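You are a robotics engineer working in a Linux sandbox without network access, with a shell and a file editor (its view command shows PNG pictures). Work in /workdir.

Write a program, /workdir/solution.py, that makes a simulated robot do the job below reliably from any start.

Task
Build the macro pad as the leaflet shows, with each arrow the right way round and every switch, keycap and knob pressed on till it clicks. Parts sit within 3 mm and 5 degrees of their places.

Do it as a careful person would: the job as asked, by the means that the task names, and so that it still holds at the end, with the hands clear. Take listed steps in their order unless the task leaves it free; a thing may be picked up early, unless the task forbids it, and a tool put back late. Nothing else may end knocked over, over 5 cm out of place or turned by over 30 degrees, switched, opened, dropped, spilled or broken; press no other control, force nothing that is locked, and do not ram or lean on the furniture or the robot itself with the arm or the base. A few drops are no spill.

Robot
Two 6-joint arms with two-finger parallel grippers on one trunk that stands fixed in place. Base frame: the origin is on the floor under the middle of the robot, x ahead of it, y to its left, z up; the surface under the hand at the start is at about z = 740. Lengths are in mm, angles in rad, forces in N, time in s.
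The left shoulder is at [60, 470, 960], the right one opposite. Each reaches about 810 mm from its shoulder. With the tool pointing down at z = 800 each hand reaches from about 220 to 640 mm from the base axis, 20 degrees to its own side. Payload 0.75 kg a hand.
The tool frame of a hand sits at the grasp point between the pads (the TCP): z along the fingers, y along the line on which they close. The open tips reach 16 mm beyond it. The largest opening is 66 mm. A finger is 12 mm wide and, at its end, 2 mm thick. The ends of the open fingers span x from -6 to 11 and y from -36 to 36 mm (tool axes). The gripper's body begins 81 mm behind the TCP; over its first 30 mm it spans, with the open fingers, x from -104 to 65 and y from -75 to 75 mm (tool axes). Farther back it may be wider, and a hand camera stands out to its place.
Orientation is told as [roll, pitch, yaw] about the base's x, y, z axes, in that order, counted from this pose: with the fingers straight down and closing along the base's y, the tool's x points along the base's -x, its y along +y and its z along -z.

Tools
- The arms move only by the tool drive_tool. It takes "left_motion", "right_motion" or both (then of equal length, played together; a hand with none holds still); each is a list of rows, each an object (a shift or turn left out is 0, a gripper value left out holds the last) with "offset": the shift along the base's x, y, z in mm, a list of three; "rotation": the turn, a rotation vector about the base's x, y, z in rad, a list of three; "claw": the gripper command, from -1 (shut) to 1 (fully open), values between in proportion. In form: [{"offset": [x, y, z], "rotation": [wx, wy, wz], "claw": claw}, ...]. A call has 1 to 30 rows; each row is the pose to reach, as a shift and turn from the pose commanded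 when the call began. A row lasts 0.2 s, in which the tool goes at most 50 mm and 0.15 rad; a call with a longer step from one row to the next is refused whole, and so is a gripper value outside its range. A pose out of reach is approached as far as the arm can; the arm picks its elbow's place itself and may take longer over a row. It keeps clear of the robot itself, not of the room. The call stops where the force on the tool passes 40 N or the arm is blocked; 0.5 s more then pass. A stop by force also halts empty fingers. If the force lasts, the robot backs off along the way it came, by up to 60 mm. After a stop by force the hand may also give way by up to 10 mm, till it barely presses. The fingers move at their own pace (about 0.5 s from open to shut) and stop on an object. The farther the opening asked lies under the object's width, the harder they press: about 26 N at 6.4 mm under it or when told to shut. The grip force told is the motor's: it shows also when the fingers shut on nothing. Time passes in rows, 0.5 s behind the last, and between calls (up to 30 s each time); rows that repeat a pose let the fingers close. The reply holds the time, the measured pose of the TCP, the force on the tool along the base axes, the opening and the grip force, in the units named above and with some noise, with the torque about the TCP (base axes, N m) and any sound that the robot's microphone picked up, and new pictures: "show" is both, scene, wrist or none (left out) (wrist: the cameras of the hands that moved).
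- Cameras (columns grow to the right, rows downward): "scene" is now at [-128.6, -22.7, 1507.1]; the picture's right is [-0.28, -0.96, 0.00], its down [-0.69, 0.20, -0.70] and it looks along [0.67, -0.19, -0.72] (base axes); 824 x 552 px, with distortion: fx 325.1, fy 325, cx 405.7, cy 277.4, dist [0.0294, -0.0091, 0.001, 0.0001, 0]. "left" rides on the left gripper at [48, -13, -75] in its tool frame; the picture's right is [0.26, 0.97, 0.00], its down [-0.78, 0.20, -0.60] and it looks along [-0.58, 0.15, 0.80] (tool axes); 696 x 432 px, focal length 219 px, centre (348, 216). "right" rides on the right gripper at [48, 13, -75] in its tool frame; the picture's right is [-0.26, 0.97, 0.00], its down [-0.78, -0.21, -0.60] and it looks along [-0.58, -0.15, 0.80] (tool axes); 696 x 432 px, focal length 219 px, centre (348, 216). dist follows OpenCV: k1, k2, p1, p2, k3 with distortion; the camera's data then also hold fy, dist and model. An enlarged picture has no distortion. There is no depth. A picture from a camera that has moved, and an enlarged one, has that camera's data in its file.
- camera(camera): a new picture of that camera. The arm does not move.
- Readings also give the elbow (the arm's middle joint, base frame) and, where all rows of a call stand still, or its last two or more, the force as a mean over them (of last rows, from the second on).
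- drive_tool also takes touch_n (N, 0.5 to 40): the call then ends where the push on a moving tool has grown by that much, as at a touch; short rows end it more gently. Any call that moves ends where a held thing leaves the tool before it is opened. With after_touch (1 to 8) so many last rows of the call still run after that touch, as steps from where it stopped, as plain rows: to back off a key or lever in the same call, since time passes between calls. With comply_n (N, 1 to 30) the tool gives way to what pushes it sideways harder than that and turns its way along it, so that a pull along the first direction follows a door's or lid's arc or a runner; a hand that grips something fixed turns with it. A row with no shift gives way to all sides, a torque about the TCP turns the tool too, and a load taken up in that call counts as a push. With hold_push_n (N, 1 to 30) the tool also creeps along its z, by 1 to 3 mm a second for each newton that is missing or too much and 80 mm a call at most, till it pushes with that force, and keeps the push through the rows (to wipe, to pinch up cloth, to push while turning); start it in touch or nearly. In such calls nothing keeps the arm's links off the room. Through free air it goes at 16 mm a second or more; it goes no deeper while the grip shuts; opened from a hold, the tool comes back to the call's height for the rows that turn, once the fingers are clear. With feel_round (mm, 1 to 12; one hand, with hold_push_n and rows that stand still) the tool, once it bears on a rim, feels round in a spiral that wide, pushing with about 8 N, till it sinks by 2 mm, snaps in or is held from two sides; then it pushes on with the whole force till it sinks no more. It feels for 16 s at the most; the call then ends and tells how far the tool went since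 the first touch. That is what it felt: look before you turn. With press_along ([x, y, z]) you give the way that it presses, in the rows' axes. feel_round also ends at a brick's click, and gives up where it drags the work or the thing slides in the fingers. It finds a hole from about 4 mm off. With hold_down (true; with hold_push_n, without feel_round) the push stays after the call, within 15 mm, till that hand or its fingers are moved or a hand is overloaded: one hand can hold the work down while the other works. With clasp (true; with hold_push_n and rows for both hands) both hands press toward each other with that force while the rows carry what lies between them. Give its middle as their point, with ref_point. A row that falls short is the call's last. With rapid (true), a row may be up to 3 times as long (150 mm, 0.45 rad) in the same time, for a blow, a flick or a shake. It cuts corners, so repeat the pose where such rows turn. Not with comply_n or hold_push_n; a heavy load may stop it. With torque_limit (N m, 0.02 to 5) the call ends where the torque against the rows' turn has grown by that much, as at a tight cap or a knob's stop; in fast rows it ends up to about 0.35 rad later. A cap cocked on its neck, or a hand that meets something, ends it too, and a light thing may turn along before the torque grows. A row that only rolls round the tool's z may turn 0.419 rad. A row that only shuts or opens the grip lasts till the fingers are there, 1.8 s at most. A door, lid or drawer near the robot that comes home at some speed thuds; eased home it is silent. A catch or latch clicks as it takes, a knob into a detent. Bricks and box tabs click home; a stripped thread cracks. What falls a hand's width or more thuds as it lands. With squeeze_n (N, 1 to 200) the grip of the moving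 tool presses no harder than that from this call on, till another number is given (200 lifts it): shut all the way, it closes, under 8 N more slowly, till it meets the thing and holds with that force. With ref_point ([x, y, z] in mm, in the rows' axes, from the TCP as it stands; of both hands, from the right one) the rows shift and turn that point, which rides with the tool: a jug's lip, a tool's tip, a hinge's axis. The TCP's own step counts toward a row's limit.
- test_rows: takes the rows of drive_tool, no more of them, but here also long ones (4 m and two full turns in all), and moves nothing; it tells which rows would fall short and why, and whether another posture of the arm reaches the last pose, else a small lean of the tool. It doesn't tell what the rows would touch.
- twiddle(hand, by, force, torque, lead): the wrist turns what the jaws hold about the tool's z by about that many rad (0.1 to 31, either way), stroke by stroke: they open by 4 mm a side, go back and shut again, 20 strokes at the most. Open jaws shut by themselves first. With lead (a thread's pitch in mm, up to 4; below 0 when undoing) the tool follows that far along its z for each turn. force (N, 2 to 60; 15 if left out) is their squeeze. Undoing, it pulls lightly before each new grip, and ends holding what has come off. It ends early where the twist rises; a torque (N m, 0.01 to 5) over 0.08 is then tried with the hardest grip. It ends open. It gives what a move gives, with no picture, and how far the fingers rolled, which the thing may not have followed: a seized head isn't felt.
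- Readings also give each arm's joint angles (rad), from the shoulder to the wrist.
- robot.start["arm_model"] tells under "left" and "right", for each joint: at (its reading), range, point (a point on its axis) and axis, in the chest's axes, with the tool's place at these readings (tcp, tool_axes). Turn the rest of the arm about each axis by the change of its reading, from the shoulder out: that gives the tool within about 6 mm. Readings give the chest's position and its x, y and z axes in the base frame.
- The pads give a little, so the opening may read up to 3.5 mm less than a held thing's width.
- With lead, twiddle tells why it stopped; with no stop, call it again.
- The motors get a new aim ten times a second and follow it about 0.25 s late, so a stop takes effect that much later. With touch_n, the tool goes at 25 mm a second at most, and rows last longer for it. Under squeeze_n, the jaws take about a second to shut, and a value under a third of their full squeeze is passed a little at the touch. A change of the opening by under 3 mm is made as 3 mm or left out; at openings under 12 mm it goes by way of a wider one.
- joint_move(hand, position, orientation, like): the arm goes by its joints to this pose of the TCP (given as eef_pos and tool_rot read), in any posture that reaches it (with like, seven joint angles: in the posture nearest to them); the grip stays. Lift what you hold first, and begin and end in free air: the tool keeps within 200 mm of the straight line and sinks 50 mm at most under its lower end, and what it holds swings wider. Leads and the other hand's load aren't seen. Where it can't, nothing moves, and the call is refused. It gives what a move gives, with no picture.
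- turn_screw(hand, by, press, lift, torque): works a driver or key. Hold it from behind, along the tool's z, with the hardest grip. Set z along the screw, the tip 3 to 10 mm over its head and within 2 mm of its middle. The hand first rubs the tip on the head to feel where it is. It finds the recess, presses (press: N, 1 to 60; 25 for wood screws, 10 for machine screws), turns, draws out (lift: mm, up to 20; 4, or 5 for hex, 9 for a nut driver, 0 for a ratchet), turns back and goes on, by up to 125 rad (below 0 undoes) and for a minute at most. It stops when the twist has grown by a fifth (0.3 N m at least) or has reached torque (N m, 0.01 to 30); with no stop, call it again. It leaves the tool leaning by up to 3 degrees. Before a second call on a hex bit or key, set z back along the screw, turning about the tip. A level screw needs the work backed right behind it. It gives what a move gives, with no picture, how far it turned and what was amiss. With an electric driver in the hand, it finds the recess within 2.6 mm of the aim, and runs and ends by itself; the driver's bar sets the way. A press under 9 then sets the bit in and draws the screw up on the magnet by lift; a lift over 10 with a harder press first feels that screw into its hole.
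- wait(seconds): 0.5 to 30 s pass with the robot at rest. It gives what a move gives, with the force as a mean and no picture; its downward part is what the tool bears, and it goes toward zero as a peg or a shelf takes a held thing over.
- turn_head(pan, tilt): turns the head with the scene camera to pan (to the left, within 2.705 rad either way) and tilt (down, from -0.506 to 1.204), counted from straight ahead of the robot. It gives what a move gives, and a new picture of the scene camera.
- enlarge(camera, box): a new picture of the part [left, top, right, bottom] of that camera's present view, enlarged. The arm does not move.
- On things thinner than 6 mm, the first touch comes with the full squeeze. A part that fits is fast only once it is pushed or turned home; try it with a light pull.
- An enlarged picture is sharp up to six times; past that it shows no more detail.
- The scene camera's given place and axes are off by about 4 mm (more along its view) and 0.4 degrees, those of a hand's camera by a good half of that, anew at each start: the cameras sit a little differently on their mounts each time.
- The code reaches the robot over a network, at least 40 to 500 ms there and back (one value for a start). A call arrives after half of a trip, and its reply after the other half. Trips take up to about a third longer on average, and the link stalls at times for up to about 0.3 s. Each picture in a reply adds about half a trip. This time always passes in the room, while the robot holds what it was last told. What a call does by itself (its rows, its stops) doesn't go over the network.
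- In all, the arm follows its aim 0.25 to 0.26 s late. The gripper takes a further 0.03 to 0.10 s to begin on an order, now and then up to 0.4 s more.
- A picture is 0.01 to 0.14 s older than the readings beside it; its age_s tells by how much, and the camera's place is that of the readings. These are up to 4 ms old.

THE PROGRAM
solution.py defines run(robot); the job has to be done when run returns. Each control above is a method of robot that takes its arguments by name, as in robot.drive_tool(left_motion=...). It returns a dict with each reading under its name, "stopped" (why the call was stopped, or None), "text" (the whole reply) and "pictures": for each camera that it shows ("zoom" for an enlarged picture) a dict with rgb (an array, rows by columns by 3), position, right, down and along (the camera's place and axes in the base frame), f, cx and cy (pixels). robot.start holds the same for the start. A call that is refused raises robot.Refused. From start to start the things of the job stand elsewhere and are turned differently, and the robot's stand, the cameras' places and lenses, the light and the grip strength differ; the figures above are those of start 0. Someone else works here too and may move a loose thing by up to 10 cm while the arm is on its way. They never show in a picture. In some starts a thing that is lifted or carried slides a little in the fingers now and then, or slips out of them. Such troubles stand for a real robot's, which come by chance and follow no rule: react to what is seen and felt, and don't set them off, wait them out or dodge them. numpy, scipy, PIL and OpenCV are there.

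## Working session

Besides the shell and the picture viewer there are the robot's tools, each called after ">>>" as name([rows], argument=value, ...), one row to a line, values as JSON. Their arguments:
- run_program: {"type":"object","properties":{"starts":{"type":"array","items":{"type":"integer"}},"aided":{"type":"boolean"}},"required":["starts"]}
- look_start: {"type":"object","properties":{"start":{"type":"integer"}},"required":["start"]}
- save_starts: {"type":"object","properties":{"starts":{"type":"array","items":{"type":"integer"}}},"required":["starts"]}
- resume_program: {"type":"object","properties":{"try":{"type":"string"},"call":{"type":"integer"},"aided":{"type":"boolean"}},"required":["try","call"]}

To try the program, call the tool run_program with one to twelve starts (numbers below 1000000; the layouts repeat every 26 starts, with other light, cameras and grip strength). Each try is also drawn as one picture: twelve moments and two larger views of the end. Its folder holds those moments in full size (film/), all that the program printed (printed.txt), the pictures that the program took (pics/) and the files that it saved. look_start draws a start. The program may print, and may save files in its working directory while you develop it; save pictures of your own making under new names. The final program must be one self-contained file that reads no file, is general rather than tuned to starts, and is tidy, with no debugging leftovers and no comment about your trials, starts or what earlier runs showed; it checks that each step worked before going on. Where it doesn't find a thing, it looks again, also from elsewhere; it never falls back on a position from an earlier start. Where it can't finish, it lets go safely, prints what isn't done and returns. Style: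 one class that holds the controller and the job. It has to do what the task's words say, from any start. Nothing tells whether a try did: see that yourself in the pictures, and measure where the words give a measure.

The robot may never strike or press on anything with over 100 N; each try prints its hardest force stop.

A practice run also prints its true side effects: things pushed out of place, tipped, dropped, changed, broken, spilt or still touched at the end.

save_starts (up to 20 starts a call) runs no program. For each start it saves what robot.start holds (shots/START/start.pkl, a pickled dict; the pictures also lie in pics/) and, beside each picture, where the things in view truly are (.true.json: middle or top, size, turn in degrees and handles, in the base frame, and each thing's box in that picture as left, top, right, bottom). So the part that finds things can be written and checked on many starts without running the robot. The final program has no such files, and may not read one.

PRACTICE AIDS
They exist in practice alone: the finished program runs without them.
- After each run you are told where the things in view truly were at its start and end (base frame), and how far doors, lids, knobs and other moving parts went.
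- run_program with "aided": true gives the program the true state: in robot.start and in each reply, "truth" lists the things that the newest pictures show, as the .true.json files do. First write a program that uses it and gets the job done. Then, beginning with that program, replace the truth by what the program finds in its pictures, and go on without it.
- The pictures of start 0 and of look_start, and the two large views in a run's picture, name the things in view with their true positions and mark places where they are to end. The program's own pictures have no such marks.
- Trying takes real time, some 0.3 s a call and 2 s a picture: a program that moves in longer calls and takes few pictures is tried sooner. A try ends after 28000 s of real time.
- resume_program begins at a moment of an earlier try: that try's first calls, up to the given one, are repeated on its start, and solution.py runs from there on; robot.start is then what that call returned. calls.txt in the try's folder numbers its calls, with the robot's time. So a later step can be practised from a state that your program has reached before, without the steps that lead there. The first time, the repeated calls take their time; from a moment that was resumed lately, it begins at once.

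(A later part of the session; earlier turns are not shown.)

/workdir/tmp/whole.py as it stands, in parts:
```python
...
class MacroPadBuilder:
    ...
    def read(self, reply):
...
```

>>> run_program(starts=[109,123,130,134,137,140,144,145,147,150,152,154], aided=true)

```text
start 109: the program ran to its end; ended at 1191 s after 498 calls; force stops 0; side effects: none; picture: runs/042_start109/film.png
truly, at the start (base frame, mm): macro pad case middle [550.0, 64.0, 750.0], turned -84.0 degrees; keypad circuit board middle [336.0, 143.0, 757.0], turned -111.0 degrees; switch plate middle [304.0, -51.0, 756.0], turned -85.0 degrees; key switch middle [420.0, 270.0, 748.0], turned -100.0 degrees; red keycap middle [472.0, 21.0, 746.0], turned 58.0 degrees; key switch middle [442.0, 66.0, 748.0], turned -75.0 degrees; orange keycap middle [574.0, -42.0, 746.0], turned 167.0 degrees; key switch middle [418.0, 233.0, 748.0], turned -86.0 degrees; yellow keycap middle [565.0, -97.0, 746.0], turned -141.0 degrees; key switch middle [553.0, 199.0, 748.0], turned -93.0 degrees; green keycap middle [461.0, -76.0, 746.0], turned 138.0 degrees; key switch middle [469.0, 260.0, 748.0], turned -114.0 degrees; blue keycap middle [460.0, -174.0, 746.0], turned -170.0 degrees; key switch middle [473.0, 172.0, 748.0], turned -60.0 degrees; purple keycap middle [403.0, -80.0, 746.0], turned 129.0 degrees; gold knob middle [590.0, 212.0, 748.0], turned -32.0 degrees
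truly, at the end (base frame, mm): macro pad case middle [463.0, 163.0, 750.0], turned -32.0 degrees; keypad circuit board middle [465.0, 165.0, 761.0], turned -33.0 degrees; switch plate middle [465.0, 165.0, 756.0], turned -33.0 degrees; key switch middle [419.0, 178.0, 762.0], turned -30.0 degrees; red keycap middle [433.0, 201.0, 769.0], turned -123.0 degrees; key switch middle [433.0, 201.0, 762.0], turned -123.0 degrees; orange keycap middle [454.0, 187.0, 769.0], turned -32.0 degrees; key switch middle [475.0, 174.0, 762.0], turned -34.0 degrees; yellow keycap middle [475.0, 174.0, 769.0], turned -123.0 degrees; key switch middle [461.0, 151.0, 762.0], turned -122.0 degrees; green keycap middle [419.0, 178.0, 769.0], turned -33.0 degrees; key switch middle [440.0, 165.0, 762.0], turned -30.0 degrees; blue keycap middle [440.0, 165.0, 769.0], turned -32.0 degrees; key switch middle [454.0, 187.0, 762.0], turned -33.0 degrees; purple keycap middle [461.0, 151.0, 769.0], turned -33.0 degrees; gold knob middle [506.0, 154.0, 769.0], turned 27.0 degrees
The macro pad is built.
B+P+s+s+s+s+s+s+c+c+c+c+c+c+k+k+ real 2062

start 123: the program ran to its end; ended at 799 s after 378 calls; force stops 0; side effects: none; picture: runs/042_start123/film.png
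truly, at the start (base frame, mm): macro pad case middle [479.0, -26.0, 750.0], turned 166.0 degrees; keypad circuit board middle [445.0, 152.0, 765.0], turned -106.0 degrees; switch plate middle [309.0, -83.0, 756.0], turned -93.0 degrees; key switch middle [414.0, 198.0, 748.0], turned -78.0 degrees; red keycap middle [434.0, -172.0, 746.0], turned -104.0 degrees; key switch middle [424.0, 149.0, 748.0], turned -78.0 degrees; orange keycap middle [530.0, -114.0, 746.0], turned -64.0 degrees; yellow keycap middle [493.0, -162.0, 746.0], turned -114.0 degrees; green keycap middle [429.0, -119.0, 746.0], turned -81.0 degrees; key switch middle [549.0, 184.0, 748.0], turned -96.0 degrees; blue keycap middle [479.0, -207.0, 746.0], turned 119.0 degrees; key switch middle [517.0, 68.0, 748.0], turned -121.0 degrees; purple keycap middle [432.0, -214.0, 746.0], turned 81.0 degrees; gold knob middle [571.0, 148.0, 748.0], turned -2.0 degrees; silver knob middle [537.0, -190.0, 748.0], turned 37.0 degrees; plate rest middle [309.0, -83.0, 747.0], turned -93.0 degrees
truly, at the end (base frame, mm): macro pad case middle [412.0, 5.0, 750.0], turned -55.0 degrees; keypad circuit board middle [415.0, 6.0, 761.0], turned -55.0 degrees; switch plate middle [415.0, 6.0, 756.0], turned -55.0 degrees; key switch middle [428.0, 11.0, 762.0], turned -145.0 degrees; red keycap middle [399.0, 52.0, 769.0], turned -57.0 degrees; key switch middle [399.0, 52.0, 762.0], turned -55.0 degrees; orange keycap middle [414.0, 31.0, 769.0], turned -56.0 degrees; key switch middle [377.0, 36.0, 762.0], turned 124.0 degrees; yellow keycap middle [428.0, 11.0, 769.0], turned -146.0 degrees; key switch middle [414.0, 31.0, 762.0], turned -55.0 degrees; green keycap middle [377.0, 36.0, 769.0], turned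 -55.0 degrees; key switch middle [392.0, 16.0, 762.0], turned -143.0 degrees; blue keycap middle [392.0, 16.0, 769.0], turned -55.0 degrees; key switch middle [406.0, -5.0, 762.0], turned -144.0 degrees; purple keycap middle [406.0, -5.0, 769.0], turned -54.0 degrees; gold knob middle [449.0, -19.0, 769.0], turned -8.0 degrees
The macro pad is built.
B+P+s+s+s+s+s+s+c+c+c+c+c+c+k+k+ real 1486

start 130: the program ran to its end; ended at 819 s after 403 calls; force stops 0; side effects: none; picture: runs/042_start130/film.png
truly, at the start (base frame, mm): macro pad case middle [520.0, -60.0, 750.0], turned -145.0 degrees; keypad circuit board middle [389.0, -315.0, 749.0], turned 157.0 degrees; switch plate middle [338.0, -146.0, 756.0], turned -78.0 degrees; key switch middle [338.0, 86.0, 748.0], turned -123.0 degrees; red keycap middle [602.0, -212.0, 746.0], turned -87.0 degrees; key switch middle [377.0, 59.0, 748.0], turned -100.0 degrees; orange keycap middle [559.0, -158.0, 746.0], turned 74.0 degrees; key switch middle [462.0, 75.0, 748.0], turned -88.0 degrees; yellow keycap middle [500.0, -217.0, 746.0], turned 22.0 degrees; key switch middle [405.0, -48.0, 748.0], turned -119.0 degrees; green keycap middle [425.0, -188.0, 746.0], turned -156.0 degrees; key switch middle [509.0, 85.0, 748.0], turned -72.0 degrees; blue keycap middle [451.0, -297.0, 746.0], turned 90.0 degrees; key switch middle [424.0, 68.0, 748.0], turned -70.0 degrees; purple keycap middle [382.0, -262.0, 746.0], turned 100.0 degrees; gold knob middle [563.0, 117.0, 748.0], turned 20.0 degrees
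truly, at the end (base frame, mm): macro pad case middle [405.0, -84.0, 750.0], turned 99.0 degrees; keypad circuit board middle [403.0, -84.0, 761.0], turned 99.0 degrees; switch plate middle [403.0, -84.0, 756.0], turned 99.0 degrees; key switch middle [424.0, -128.0, 762.0], turned -78.0 degrees; red keycap middle [397.0, -132.0, 769.0], turned -171.0 degrees; key switch middle [397.0, -132.0, 762.0], turned 99.0 degrees; orange keycap middle [393.0, -107.0, 769.0], turned 99.0 degrees; key switch middle [416.0, -78.0, 762.0], turned -172.0 degrees; yellow keycap middle [389.0, -82.0, 769.0], turned 99.0 degrees; key switch middle [420.0, -103.0, 762.0], turned -169.0 degrees; green keycap middle [424.0, -128.0, 769.0], turned 98.0 degrees; key switch middle [389.0, -82.0, 762.0], turned -171.0 degrees; blue keycap middle [420.0, -103.0, 769.0], turned 99.0 degrees; key switch middle [393.0, -107.0, 762.0], turned -80.0 degrees; purple keycap middle [416.0, -78.0, 769.0], turned 99.0 degrees; gold knob middle [384.0, -47.0, 769.0], turned 48.0 degrees
The macro pad is built.
B+P+s+s+s+s+s+s+c+c+c+c+c+c+k+k+ real 1595

start 134: the program ran to its end; ended at 882 s after 423 calls; force stops 0; side effects: none; picture: runs/042_start134/film.png
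truly, at the start (base frame, mm): macro pad case middle [519.0, 32.0, 750.0], turned -119.0 degrees; keypad circuit board middle [322.0, 157.0, 760.0], turned 77.0 degrees; switch plate middle [302.0, -92.0, 756.0], turned -101.0 degrees; key switch middle [436.0, 215.0, 748.0], turned -108.0 degrees; red keycap middle [499.0, -164.0, 746.0], turned -112.0 degrees; key switch middle [420.0, 13.0, 748.0], turned -86.0 degrees; orange keycap middle [404.0, -45.0, 746.0], turned 170.0 degrees; key switch middle [420.0, 123.0, 748.0], turned -113.0 degrees; yellow keycap middle [406.0, -171.0, 746.0], turned 9.0 degrees; key switch middle [464.0, 151.0, 748.0], turned -70.0 degrees; green keycap middle [497.0, -102.0, 746.0], turned -89.0 degrees; key switch middle [562.0, 199.0, 748.0], turned -68.0 degrees; blue keycap middle [470.0, -240.0, 746.0], turned -110.0 degrees; key switch middle [424.0, 88.0, 748.0], turned -84.0 degrees; purple keycap middle [377.0, -108.0, 746.0], turned 75.0 degrees; gold knob middle [562.0, 152.0, 748.0], turned -19.0 degrees
truly, at the end (base frame, mm): macro pad case middle [388.0, 22.0, 750.0], turned -40.0 degrees; keypad circuit board middle [390.0, 24.0, 761.0], turned -40.0 degrees; switch plate middle [390.0, 24.0, 756.0], turned -40.0 degrees; key switch middle [385.0, 11.0, 762.0], turned 140.0 degrees; red keycap middle [363.0, 63.0, 769.0], turned -131.0 degrees; key switch middle [402.0, 31.0, 762.0], turned -40.0 degrees; orange keycap middle [383.0, 47.0, 769.0], turned -40.0 degrees; key switch middle [365.0, 27.0, 762.0], turned -129.0 degrees; yellow keycap middle [402.0, 31.0, 769.0], turned -40.0 degrees; key switch middle [383.0, 47.0, 762.0], turned -39.0 degrees; green keycap middle [346.0, 43.0, 769.0], turned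 -40.0 degrees; key switch middle [363.0, 63.0, 762.0], turned -38.0 degrees; blue keycap middle [365.0, 27.0, 769.0], turned -40.0 degrees; key switch middle [346.0, 43.0, 762.0], turned -38.0 degrees; purple keycap middle [385.0, 11.0, 769.0], turned -40.0 degrees; gold knob middle [429.0, 8.0, 769.0], turned -98.0 degrees
The macro pad is built.
B+P+s+s+s+s+s+s+c+c+c+c+c+c+k-!kk+ real 1629

start 137: the program ran to its end; ended at 1250 s after 526 calls; force stops 0; side effects: none; picture: runs/042_start137/film.png
truly, at the start (base frame, mm): macro pad case middle [470.0, 109.0, 750.0], turned 169.0 degrees; keypad circuit board middle [338.0, 306.0, 749.0], turned 147.0 degrees; switch plate middle [328.0, 59.0, 756.0], turned -87.0 degrees; key switch middle [462.0, 189.0, 748.0], turned -84.0 degrees; red keycap middle [521.0, -12.0, 746.0], turned -81.0 degrees; key switch middle [382.0, 211.0, 748.0], turned -127.0 degrees; orange keycap middle [471.0, -14.0, 746.0], turned -30.0 degrees; key switch middle [439.0, 283.0, 748.0], turned -110.0 degrees; yellow keycap middle [415.0, -25.0, 746.0], turned -67.0 degrees; key switch middle [579.0, 239.0, 748.0], turned -78.0 degrees; green keycap middle [459.0, 28.0, 746.0], turned 129.0 degrees; key switch middle [488.0, 275.0, 748.0], turned -121.0 degrees; blue keycap middle [512.0, -97.0, 746.0], turned -91.0 degrees; key switch middle [478.0, 237.0, 748.0], turned -80.0 degrees; purple keycap middle [366.0, -108.0, 746.0], turned 160.0 degrees; gold knob middle [567.0, 296.0, 748.0], turned -112.0 degrees
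truly, at the end (base frame, mm): macro pad case middle [442.0, 136.0, 750.0], turned -163.0 degrees; keypad circuit board middle [444.0, 134.0, 761.0], turned -163.0 degrees; switch plate middle [444.0, 134.0, 756.0], turned -163.0 degrees; key switch middle [484.0, 160.0, 762.0], turned -74.0 degrees; red keycap middle [492.0, 134.0, 769.0], turned 19.0 degrees; key switch middle [444.0, 120.0, 762.0], turned -162.0 degrees; orange keycap middle [468.0, 127.0, 769.0], turned -163.0 degrees; key switch middle [460.0, 153.0, 762.0], turned -164.0 degrees; yellow keycap middle [444.0, 120.0, 769.0], turned 19.0 degrees; key switch middle [492.0, 134.0, 762.0], turned -165.0 degrees; green keycap middle [484.0, 160.0, 769.0], turned -162.0 degrees; key switch middle [436.0, 145.0, 762.0], turned -164.0 degrees; blue keycap middle [460.0, 153.0, 769.0], turned -163.0 degrees; key switch middle [468.0, 127.0, 762.0], turned -164.0 degrees; purple keycap middle [436.0, 145.0, 769.0], turned -162.0 degrees; gold knob middle [409.0, 109.0, 769.0], turned -141.0 degrees
Trouble: the switch is not where it was
Trouble: stopped in row 5 (right hand): the held thing left the tool; the commanded pose is now the measured one
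The macro pad is built.
B+P+s+s+s+s+s+s+c+c+c+c+c+c+k+kk+ real 2074

start 140: the program ran to its end; ended at 875 s after 443 calls; force stops 0; side effects: none; picture: runs/042_start140/film.png
truly, at the start (base frame, mm): macro pad case middle [460.0, 56.0, 750.0], turned -85.0 degrees; keypad circuit board middle [586.0, 59.0, 749.0], turned -104.0 degrees; switch plate middle [297.0, -69.0, 756.0], turned -96.0 degrees; key switch middle [410.0, 241.0, 748.0], turned -128.0 degrees; red keycap middle [520.0, -106.0, 746.0], turned -96.0 degrees; key switch middle [329.0, 50.0, 748.0], turned -96.0 degrees; orange keycap middle [473.0, -72.0, 746.0], turned 39.0 degrees; key switch middle [412.0, 181.0, 748.0], turned -95.0 degrees; yellow keycap middle [448.0, -179.0, 746.0], turned 1.0 degrees; key switch middle [469.0, 225.0, 748.0], turned -103.0 degrees; green keycap middle [385.0, -82.0, 746.0], turned -8.0 degrees; key switch middle [539.0, 224.0, 748.0], turned -104.0 degrees; blue keycap middle [510.0, -150.0, 746.0], turned -47.0 degrees; key switch middle [545.0, 173.0, 748.0], turned -87.0 degrees; purple keycap middle [458.0, -130.0, 746.0], turned -94.0 degrees; gold knob middle [593.0, 190.0, 748.0], turned 55.0 degrees
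truly, at the end (base frame, mm): macro pad case middle [391.0, 14.0, 750.0], turned -37.0 degrees; keypad circuit board middle [394.0, 16.0, 761.0], turned -37.0 degrees; switch plate middle [394.0, 16.0, 756.0], turned -37.0 degrees; key switch middle [349.0, 33.0, 762.0], turned -126.0 degrees; red keycap middle [365.0, 54.0, 769.0], turned -38.0 degrees; key switch middle [405.0, 24.0, 762.0], turned -127.0 degrees; orange keycap middle [385.0, 39.0, 769.0], turned -37.0 degrees; key switch middle [385.0, 39.0, 762.0], turned -126.0 degrees; yellow keycap middle [405.0, 24.0, 769.0], turned -38.0 degrees; key switch middle [389.0, 3.0, 762.0], turned -126.0 degrees; green keycap middle [349.0, 33.0, 769.0], turned -38.0 degrees; key switch middle [369.0, 18.0, 762.0], turned -125.0 degrees; blue keycap middle [369.0, 18.0, 769.0], turned -37.0 degrees; key switch middle [365.0, 54.0, 762.0], turned -125.0 degrees; purple keycap middle [389.0, 3.0, 769.0], turned -38.0 degrees; gold knob middle [434.0, 3.0, 769.0], turned 62.0 degrees
The macro pad is built.
B-B-B+P+s+s+s+s+s+s+c+c+c+c+c+c+k+k-! real 1616

start 144: the program ran to its end; ended at 796 s after 395 calls; force stops 0; side effects: none; picture: runs/042_start144/film.png
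truly, at the start (base frame, mm): macro pad case middle [461.0, -18.0, 750.0], turned -84.0 degrees; keypad circuit board middle [578.0, -54.0, 749.0], turned 119.0 degrees; switch plate middle [309.0, -46.0, 756.0], turned -107.0 degrees; key switch middle [275.0, 133.0, 748.0], turned -58.0 degrees; red keycap middle [542.0, -102.0, 746.0], turned -97.0 degrees; key switch middle [408.0, 152.0, 748.0], turned -125.0 degrees; orange keycap middle [473.0, -161.0, 746.0], turned -41.0 degrees; key switch middle [490.0, 79.0, 748.0], turned -94.0 degrees; yellow keycap middle [512.0, -224.0, 746.0], turned 78.0 degrees; key switch middle [384.0, 76.0, 748.0], turned -97.0 degrees; green keycap middle [392.0, -161.0, 746.0], turned -123.0 degrees; key switch middle [401.0, 202.0, 748.0], turned -64.0 degrees; blue keycap middle [465.0, -242.0, 746.0], turned -73.0 degrees; key switch middle [524.0, 133.0, 748.0], turned -116.0 degrees; purple keycap middle [289.0, -197.0, 746.0], turned -106.0 degrees; gold knob middle [589.0, 126.0, 748.0], turned -29.0 degrees
truly, at the end (base frame, mm): macro pad case middle [397.0, -24.0, 750.0], turned -63.0 degrees; keypad circuit board middle [399.0, -23.0, 761.0], turned -63.0 degrees; switch plate middle [399.0, -23.0, 756.0], turned -63.0 degrees; key switch middle [366.0, 12.0, 762.0], turned 26.0 degrees; red keycap middle [390.0, 24.0, 769.0], turned -64.0 degrees; key switch middle [389.0, -33.0, 762.0], turned -63.0 degrees; orange keycap middle [401.0, 1.0, 769.0], turned -64.0 degrees; key switch middle [390.0, 24.0, 762.0], turned -154.0 degrees; yellow keycap middle [413.0, -21.0, 769.0], turned -153.0 degrees; key switch middle [413.0, -21.0, 762.0], turned -154.0 degrees; green keycap middle [366.0, 12.0, 769.0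], turned -63.0 degrees; key switch middle [401.0, 1.0, 762.0], turned -155.0 degrees; blue keycap middle [377.0, -11.0, 769.0], turned -65.0 degrees; key switch middle [377.0, -11.0, 762.0], turned -154.0 degrees; purple keycap middle [389.0, -33.0, 769.0], turned -63.0 degrees; gold knob middle [429.0, -53.0, 769.0], turned -21.0 degrees
The macro pad is built.
B+P+s+s+s+s+s+s+c+c+c+c+c+c+k+k+ real 1467

start 145: the program ran to its end; ended at 773 s after 382 calls; force stops 0; side effects: none; picture: runs/042_start145/film.png
truly, at the start (base frame, mm): macro pad case middle [443.0, 32.0, 750.0], turned 89.0 degrees; keypad circuit board middle [294.0, 167.0, 757.0], turned 95.0 degrees; switch plate middle [312.0, -114.0, 756.0], turned -103.0 degrees; key switch middle [400.0, 200.0, 748.0], turned -81.0 degrees; red keycap middle [471.0, -191.0, 746.0], turned 2.0 degrees; key switch middle [409.0, 147.0, 748.0], turned -56.0 degrees; orange keycap middle [370.0, 26.0, 746.0], turned 71.0 degrees; key switch middle [444.0, 205.0, 748.0], turned -100.0 degrees; yellow keycap middle [490.0, -95.0, 746.0], turned -156.0 degrees; key switch middle [541.0, 87.0, 748.0], turned -87.0 degrees; green keycap middle [408.0, -74.0, 746.0], turned 170.0 degrees; key switch middle [545.0, 181.0, 748.0], turned -101.0 degrees; blue keycap middle [573.0, -177.0, 746.0], turned -119.0 degrees; key switch middle [546.0, 144.0, 748.0], turned -76.0 degrees; purple keycap middle [384.0, -189.0, 746.0], turned 174.0 degrees; gold knob middle [586.0, 198.0, 748.0], turned 64.0 degrees
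truly, at the end (base frame, mm): macro pad case middle [386.0, 38.0, 750.0], turned 54.0 degrees; keypad circuit board middle [384.0, 39.0, 761.0], turned 54.0 degrees; switch plate middle [384.0, 39.0, 756.0], turned 54.0 degrees; key switch middle [368.0, -6.0, 762.0], turned -34.0 degrees; red keycap middle [346.0, 10.0, 769.0], turned 54.0 degrees; key switch middle [361.0, 30.0, 762.0], turned -34.0 degrees; orange keycap middle [361.0, 30.0, 769.0], turned 54.0 degrees; key switch middle [397.0, 35.0, 762.0], turned -36.0 degrees; yellow keycap middle [375.0, 50.0, 769.0], turned -126.0 degrees; key switch middle [346.0, 10.0, 762.0], turned 146.0 degrees; green keycap middle [368.0, -6.0, 769.0], turned 54.0 degrees; blue keycap middle [382.0, 14.0, 769.0], turned 55.0 degrees; key switch middle [375.0, 50.0, 762.0], turned -127.0 degrees; purple keycap middle [397.0, 35.0, 769.0], turned 53.0 degrees; gold knob middle [397.0, 80.0, 769.0], turned 93.0 degrees; silver knob middle [418.0, 64.0, 769.0], turned -48.0 degrees
The macro pad is built.
B+P+s+s+s+s+s+s+c+c+c+c+c+c+k+k+ real 1513

start 147: the program ran to its end; ended at 1050 s after 432 calls; force stops 0; side effects: none; picture: runs/042_start147/film.png
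truly, at the start (base frame, mm): macro pad case middle [541.0, 188.0, 750.0], turned 178.0 degrees; keypad circuit board middle [351.0, 180.0, 759.0], turned -134.0 degrees; switch plate middle [354.0, 34.0, 756.0], turned -92.0 degrees; key switch middle [407.0, 293.0, 748.0], turned -65.0 degrees; red keycap middle [642.0, 115.0, 746.0], turned 106.0 degrees; key switch middle [471.0, 331.0, 748.0], turned -97.0 degrees; orange keycap middle [414.0, 36.0, 746.0], turned 39.0 degrees; key switch middle [573.0, 368.0, 748.0], turned -91.0 degrees; yellow keycap middle [547.0, -13.0, 746.0], turned 34.0 degrees; key switch middle [519.0, 300.0, 748.0], turned -89.0 degrees; green keycap middle [469.0, 0.0, 746.0], turned 7.0 degrees; key switch middle [499.0, 372.0, 748.0], turned -114.0 degrees; blue keycap middle [538.0, -58.0, 746.0], turned 173.0 degrees; key switch middle [583.0, 313.0, 748.0], turned -67.0 degrees; purple keycap middle [435.0, -65.0, 746.0], turned 94.0 degrees; gold knob middle [655.0, 255.0, 748.0], turned -94.0 degrees
truly, at the end (base frame, mm): macro pad case middle [465.0, 228.0, 750.0], turned 144.0 degrees; keypad circuit board middle [463.0, 225.0, 761.0], turned 144.0 degrees; switch plate middle [463.0, 225.0, 756.0], turned 144.0 degrees; key switch middle [472.0, 202.0, 762.0], turned -35.0 degrees; red keycap middle [493.0, 187.0, 769.0], turned 144.0 degrees; key switch middle [508.0, 209.0, 762.0], turned -125.0 degrees; orange keycap middle [472.0, 202.0, 769.0], turned 145.0 degrees; key switch middle [488.0, 224.0, 762.0], turned -35.0 degrees; yellow keycap middle [452.0, 217.0, 769.0], turned -37.0 degrees; key switch middle [452.0, 217.0, 762.0], turned -126.0 degrees; green keycap middle [508.0, 209.0, 769.0], turned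 145.0 degrees; key switch middle [468.0, 239.0, 762.0], turned -37.0 degrees; blue keycap middle [488.0, 224.0, 769.0], turned 144.0 degrees; key switch middle [493.0, 187.0, 762.0], turned -125.0 degrees; purple keycap middle [468.0, 239.0, 769.0], turned 144.0 degrees; gold knob middle [423.0, 238.0, 769.0], turned -13.0 degrees
The macro pad is built.
B+P+s+s+s+s+s+s+c+c+c+c+c+c+k+k+ real 1781

start 150: the program ran to its end; ended at 1189 s after 469 calls; force stops 0; side effects: none; picture: runs/042_start150/film.png
truly, at the start (base frame, mm): macro pad case middle [460.0, 88.0, 750.0], turned -21.0 degrees; keypad circuit board middle [485.0, -91.0, 756.0], turned 22.0 degrees; switch plate middle [304.0, 36.0, 756.0], turned -95.0 degrees; key switch middle [382.0, 215.0, 748.0], turned 116.0 degrees; key switch middle [503.0, 196.0, 748.0], turned -117.0 degrees; orange keycap middle [466.0, -52.0, 746.0], turned 102.0 degrees; key switch middle [361.0, 276.0, 748.0], turned -114.0 degrees; yellow keycap middle [527.0, -125.0, 746.0], turned 112.0 degrees; key switch middle [465.0, 174.0, 748.0], turned -65.0 degrees; green keycap middle [377.0, -39.0, 746.0], turned -103.0 degrees; key switch middle [577.0, 267.0, 748.0], turned -126.0 degrees; blue keycap middle [483.0, -224.0, 746.0], turned -145.0 degrees; key switch middle [497.0, 284.0, 748.0], turned -114.0 degrees; purple keycap middle [390.0, -104.0, 746.0], turned -77.0 degrees; gold knob middle [563.0, 200.0, 748.0], turned 137.0 degrees; silver knob middle [587.0, -88.0, 748.0], turned -99.0 degrees
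truly, at the end (base frame, mm): macro pad case middle [388.0, 27.0, 750.0], turned -86.0 degrees; keypad circuit board middle [391.0, 27.0, 761.0], turned -86.0 degrees; switch plate middle [391.0, 27.0, 756.0], turned -86.0 degrees; key switch middle [401.0, 73.0, 762.0], turned -178.0 degrees; red keycap middle [401.0, 73.0, 769.0], turned 4.0 degrees; key switch middle [374.0, 72.0, 762.0], turned -177.0 degrees; orange keycap middle [403.0, 48.0, 769.0], turned -86.0 degrees; key switch middle [377.0, 22.0, 762.0], turned -86.0 degrees; yellow keycap middle [404.0, 24.0, 769.0], turned -175.0 degrees; key switch middle [403.0, 48.0, 762.0], turned -87.0 degrees; green keycap middle [374.0, 72.0, 769.0], turned -85.0 degrees; key switch middle [404.0, 24.0, 762.0], turned -177.0 degrees; blue keycap middle [376.0, 47.0, 769.0], turned -86.0 degrees; key switch middle [376.0, 47.0, 762.0], turned -177.0 degrees; purple keycap middle [377.0, 22.0, 769.0], turned -86.0 degrees; gold knob middle [407.0, -12.0, 769.0], turned 97.0 degrees
Trouble: the seat of the red is out of reach
The macro pad is built.
B+P+s+s+s+s+s+s+c+c+c+c+c-c+c+k-!k+ real 1981

start 152: the program ran to its end; ended at 1028 s after 420 calls; force stops 0; side effects: none; picture: runs/042_start152/film.png
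truly, at the start (base frame, mm): macro pad case middle [549.0, 18.0, 750.0], turned 84.0 degrees; keypad circuit board middle [414.0, -40.0, 749.0], turned -86.0 degrees; switch plate middle [315.0, -111.0, 756.0], turned -89.0 degrees; key switch middle [414.0, 81.0, 748.0], turned -64.0 degrees; red keycap middle [537.0, -124.0, 746.0], turned -8.0 degrees; key switch middle [419.0, 172.0, 748.0], turned -115.0 degrees; orange keycap middle [454.0, -14.0, 746.0], turned -99.0 degrees; key switch middle [555.0, 123.0, 748.0], turned -113.0 degrees; yellow keycap middle [579.0, -166.0, 746.0], turned -160.0 degrees; key switch middle [590.0, 143.0, 748.0], turned -77.0 degrees; green keycap middle [378.0, -102.0, 746.0], turned 12.0 degrees; key switch middle [456.0, 219.0, 748.0], turned -94.0 degrees; blue keycap middle [486.0, -138.0, 746.0], turned 8.0 degrees; key switch middle [480.0, 51.0, 748.0], turned -88.0 degrees; purple keycap middle [438.0, -207.0, 746.0], turned -27.0 degrees; gold knob middle [626.0, 209.0, 748.0], turned -52.0 degrees
truly, at the end (base frame, mm): macro pad case middle [420.0, -3.0, 750.0], turned -33.0 degrees; keypad circuit board middle [421.0, -1.0, 761.0], turned -33.0 degrees; switch plate middle [421.0, -1.0, 756.0], turned -33.0 degrees; key switch middle [375.0, 13.0, 762.0], turned -123.0 degrees; red keycap middle [390.0, 35.0, 769.0], turned 57.0 degrees; key switch middle [390.0, 35.0, 762.0], turned 148.0 degrees; orange keycap middle [411.0, 22.0, 769.0], turned -33.0 degrees; key switch middle [396.0, -1.0, 762.0], turned -121.0 degrees; yellow keycap middle [432.0, 8.0, 769.0], turned -123.0 degrees; key switch middle [411.0, 22.0, 762.0], turned -32.0 degrees; green keycap middle [375.0, 13.0, 769.0], turned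 -32.0 degrees; key switch middle [417.0, -15.0, 762.0], turned 147.0 degrees; blue keycap middle [396.0, -1.0, 769.0], turned -33.0 degrees; key switch middle [432.0, 8.0, 762.0], turned 57.0 degrees; purple keycap middle [417.0, -15.0, 769.0], turned -33.0 degrees; gold knob middle [462.0, -12.0, 769.0], turned -107.0 degrees
The macro pad is built.
B+P+s+s+s+s+s+s+c+c+c+c+c+c+k+k+ real 1769

start 154: the program ran to its end; ended at 973 s after 432 calls; force stops 0; side effects: none; picture: runs/042_start154/film.png
truly, at the start (base frame, mm): macro pad case middle [528.0, 72.0, 750.0], turned -121.0 degrees; keypad circuit board middle [333.0, 143.0, 764.0], turned -13.0 degrees; switch plate middle [305.0, -68.0, 756.0], turned -79.0 degrees; key switch middle [349.0, 230.0, 748.0], turned -57.0 degrees; red keycap middle [468.0, -93.0, 746.0], turned -148.0 degrees; key switch middle [374.0, 161.0, 748.0], turned -85.0 degrees; orange keycap middle [496.0, -38.0, 746.0], turned 6.0 degrees; key switch middle [407.0, 259.0, 748.0], turned -64.0 degrees; yellow keycap middle [505.0, -173.0, 746.0], turned 148.0 degrees; key switch middle [412.0, 74.0, 748.0], turned -64.0 degrees; green keycap middle [413.0, -39.0, 746.0], turned -50.0 degrees; key switch middle [566.0, 249.0, 748.0], turned -76.0 degrees; blue keycap middle [356.0, -174.0, 746.0], turned 148.0 degrees; key switch middle [576.0, 211.0, 748.0], turned 152.0 degrees; purple keycap middle [422.0, -146.0, 746.0], turned 56.0 degrees; gold knob middle [648.0, 271.0, 748.0], turned 37.0 degrees
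truly, at the end (base frame, mm): macro pad case middle [390.0, 49.0, 750.0], turned -12.0 degrees; keypad circuit board middle [390.0, 52.0, 761.0], turned -12.0 degrees; switch plate middle [390.0, 52.0, 756.0], turned -12.0 degrees; key switch middle [397.0, 64.0, 762.0], turned -13.0 degrees; red keycap middle [348.0, 75.0, 769.0], turned -103.0 degrees; key switch middle [342.0, 48.0, 762.0], turned -101.0 degrees; orange keycap middle [373.0, 69.0, 769.0], turned -12.0 degrees; key switch middle [348.0, 75.0, 762.0], turned -102.0 degrees; yellow keycap middle [397.0, 64.0, 769.0], turned -103.0 degrees; key switch middle [391.0, 38.0, 762.0], turned -12.0 degrees; green keycap middle [342.0, 48.0, 769.0], turned -11.0 degrees; key switch middle [373.0, 69.0, 762.0], turned -101.0 degrees; blue keycap middle [367.0, 43.0, 769.0], turned -13.0 degrees; key switch middle [367.0, 43.0, 762.0], turned 169.0 degrees; purple keycap middle [391.0, 38.0, 769.0], turned -12.0 degrees; gold knob middle [432.0, 56.0, 769.0], turned -63.0 degrees
Trouble: the blue is not where it was
The macro pad is built.
B+P-P-P+s+s+s+s+s+s+c+c+c+c+c+c+k+k-! real 1830
```

```bash
cd /workdir && cp -r src src_v10 && awk 'length>120{print FILENAME":"FNR": "$0}' src/*.py | sed 's/src\///' | cut -c1-200; cat src/[a-z]_*.py > tmp/whole.py; python3 -m pyflakes tmp/whole.py 2>&1 | head; python3 - <<'E'
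import re,ast
s=open('/workdir/tmp/whole.py').read();t=ast.parse(s)
names=[n.name for n in ast.walk(t) if isinstance(n,(ast.FunctionDef,ast.ClassDef))]+[x.id for n in t.body if isinstance(n,ast.Assign) for y in n.targets for x in ast.walk(y) if isinstance(x,ast.Name)]
print([n for n in set(names) if len(re.findall(r'\b'+n+r'\b',s))<2])
attrs=set(re.findall(r'\.(\w+)\b',s))|set(re.findall(r'(\w+)=',s))
print([a for a in attrs if len(re.findall(r'\b'+a+r'\b',s))<2 and not a[0].isdigit() and not hasattr(__import__('numpy'),a) and not hasattr(__import__('cv2'),a)])
E
```

```text
c_fit.py:28:     return Record(**{**vars(view), "rgb": view.rgb[top:bottom, left:right], "middle": view.middle - (left, top), "cues": {}})
c_fit.py:174:     peaks[peaks > 0] *= ~beside_screens(view, apply(frame, points.local[which]), points.normal[which], fine[peaks > 0, None])
d_arm.py:48:     return np.array([side * bearing, -rise, rise - fall, side * np.arctan2(left, -up), np.arccos(np.clip(ahead, -1, 1))])
e_scene.py:71:     stems = cv2.dilate(share_within(bench.seen & (bench.tint[..., 0] > 0.42) & (bench.tint[..., 1] > -0.45), 4), disc(6))
e_scene.py:73:         return share_within(grey, 8) * np.minimum(8 * stems, 1) if upright else share_within(bench.seen & (bench.light < -0.7) & ~tinted(bench, "case", 0.2), 8)
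e_scene.py:155:         if all(norm(gap(found.frame, other.frame)[:3]) > 5 or found.frame[:3, 2] @ other.frame[:3, 2] < 0.97 for other in kept):
e_scene.py:195:     other = cv2.morphologyEx(cv2.morphologyEx(other & ~bench.wood, cv2.MORPH_OPEN, np.ones((2, 2))), cv2.MORPH_CLOSE, disc(4))
f_plan.py:8:                      + [(x, y, z) for x, z in ((45, -71), (65, -78), (-58, -81), (-81, -81), (-104, -81)) for y in (-28, 0, 28)])
f_plan.py:13:     return flat(x, y, z, yaw) @ pose(turn=(0, tilt, 0)) @ pose(turn=(lean, 0, 0)) @ DOWNWARD @ flat(-3, 0, 2.5 - FINGERTIP)
f_plan.py:40:     "board": kind([(0, 0, 1, 62, 28, 1, 0), (40, 0, 9.3, 6, 19.5, 9.3, 0)], (6, 3), grasps_at(SHAFTS, 9.6), (0.42, 0.52)),
f_plan.py:42:     "switch": kind([(0, 0, 5.8, 7.3, 7.3, 5.8, 0)], (13.5, 8), grasps_at(all_round(4), 7.0), (0.45, 0.42), 4, 5.0, 0.14),
f_plan.py:44:     "knob": kind([(0, 0, 7.8, 9.5, 9.5, 7.8, 9.5)], (19, 13), grasps_at(all_round(16), 4.5), (0.44, 0.36), 16, 10.0, 0.3),
f_plan.py:64:         fall = np.arcsin(wrist[..., 2] / span) - np.arccos(np.minimum((lower ** 2 + span ** 2 - upper ** 2) / (2 * lower * span), 1))
f_plan.py:80:     fingers = [(x, side * (opening / 2 + depth), FINGERTIP - up) for side in (1, -1) for up in (0, 5, 10, 16, 24, 34, 46, 66)
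f_plan.py:118:                      for a in np.linspace(-long, long, int(long / 5) + 2) for b in np.linspace(-wide, wide, int(wide / 5) + 2)])
m_core.py:44:         knobs = [self.new_thing(colour, "knob", knob_shape(), flat(*spot, KNOB_SEAT)) for colour, spot in KNOB_SPOTS.items()]
m_core.py:189:         turns = step * np.arange(-int(min(2.5 * deviations[5], 0.8) / step), int(min(2.5 * deviations[5], 0.8) / step) + 1)
m_core.py:275:         """An enlarged picture of a place along one of some ways, by the hand that can take it best, if any safely can."""
m_core.py:297:         return self.pad.frame is not None and distance_to(apply(inverse(self.pad.frame), place), self.pad.boxes) < distance
m_core.py:307:             view.known, view.cues = apply(self.pad.frame, edge_points(view, self.pad.shape, self.pad.frame, 3.0).local), {}
m_core.py:312:                         if np.all(norm(taken - middle_of(thing, found.frame)) > 8) and found.frame[2, 3] < TABLE + 60][:4]
m_core.py:322:         views, sightings = self.spot(thing, place, [unit(apply(flat(0, 0, 0, 2.4 * tries), (0.5 * (tries > 0), 0, -1)))])
m_core.py:366:         for post in sorted(itertools.product((380, 620), (-330, -120, 120, 330), [TABLE]), key=lambda post: norm(post - near)):
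m_core.py:394:         sightings = sorted((found for found in sightings if merit(found) >= things[0].far_score), key=merit, reverse=True)
m_core.py:402:                 self.believe(thing, flat(*found.frame[:2, 3], TABLE, yaw_of(found.frame)), [30, 30, 0.2, 0.002, 0.002, 0.1])
m_core.py:447:             self.read(self.robot.joint_move(hand=hand.name, position=hand.aim[:3, 3].tolist(), orientation=turn.tolist(),
m_core.py:457:             speeds = np.array([chain(hand.arm, last + share * (stop - last))[1] @ (stop - last) for share in (0, 0.5, 1)])
n_plan.py:28:         cost = self.reach_costs(thing.grasps, thing.frame[None])[0] + OUT_OF_REACH * (tilt_of(thing.frame) > (0.3 if thing.lean else 1))
n_plan.py:40:         return Record(cost=total, hand=self.hands[side], grasp=thing.grasps[place, tilt], width=thing.width, stop=stop, rough=False)
n_plan.py:50:                   if other.kind in ("cap", "knob") and other is not thing and (other.seated or later and other.kind == thing.kind)]
n_plan.py:92:         """The best grip from any side on the middle or the top of a small part that has toppled or is hard to get at."""
n_plan.py:133:             now, later = (min(self.direct_way(thing, self.onward_costs(thing, later)).cost, 20) for later in (False, True))
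n_plan.py:206:             places, yaws = seeds[:, :3, 3] + scatter * [8, 8, 0], np.arctan2(seeds[:, 1, 0], seeds[:, 0, 0]) + 0.12 * scatter[:, 2]
o_job.py:84:         seats = np.array([thing.seat @ flat(0, 0, 0, 2 * np.pi * turn / thing.symmetry) for turn in range(thing.symmetry)])
o_job.py:184:             self.drive(hand, [self.bearing(hand, raised(upright, depth), -2 * UP) for depth in np.r_[depths, depths[[-1, -1]]]])
o_job.py:261:                 self.fly(hand, flat(*place[:2], TABLE + (130, 100, 110)[index], yaw) @ pose(turn=(0, -0.15 * index, 0)) @ DOWNWARD, 66)
o_job.py:264:                 if self.locate(self.look(hand, apply(thing.frame, thing.shape.corners), 45 if index == 0 else 25), thing):
o_job.py:337:                 if hand.setbacks == 1 and hand.load in parts and self.pad.frame is not None and self.seat_for(hand)[1] < 15:
o_job.py:346:             parts = next(parts for parts in ([part for part in step if not part.seated] for step in self.steps) if parts)
python3.13: No module named pyflakes
['MacroPadBuilder', 'run']
['as_euler', 'ndimage', 'joint_move', 'integers', 'initial', 'orientation', 'join', 'clockwise', 'default_rng', 'fx', 'limits', 'splitlines', 'from_rotvec', 'returnPoints', 'enlarge', 'like', 'equations', 'turn_head', 'fy', 'fromkeys', 'interpolation', 'reverse', 'from_euler', 'drive_tool', 'pan']
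```

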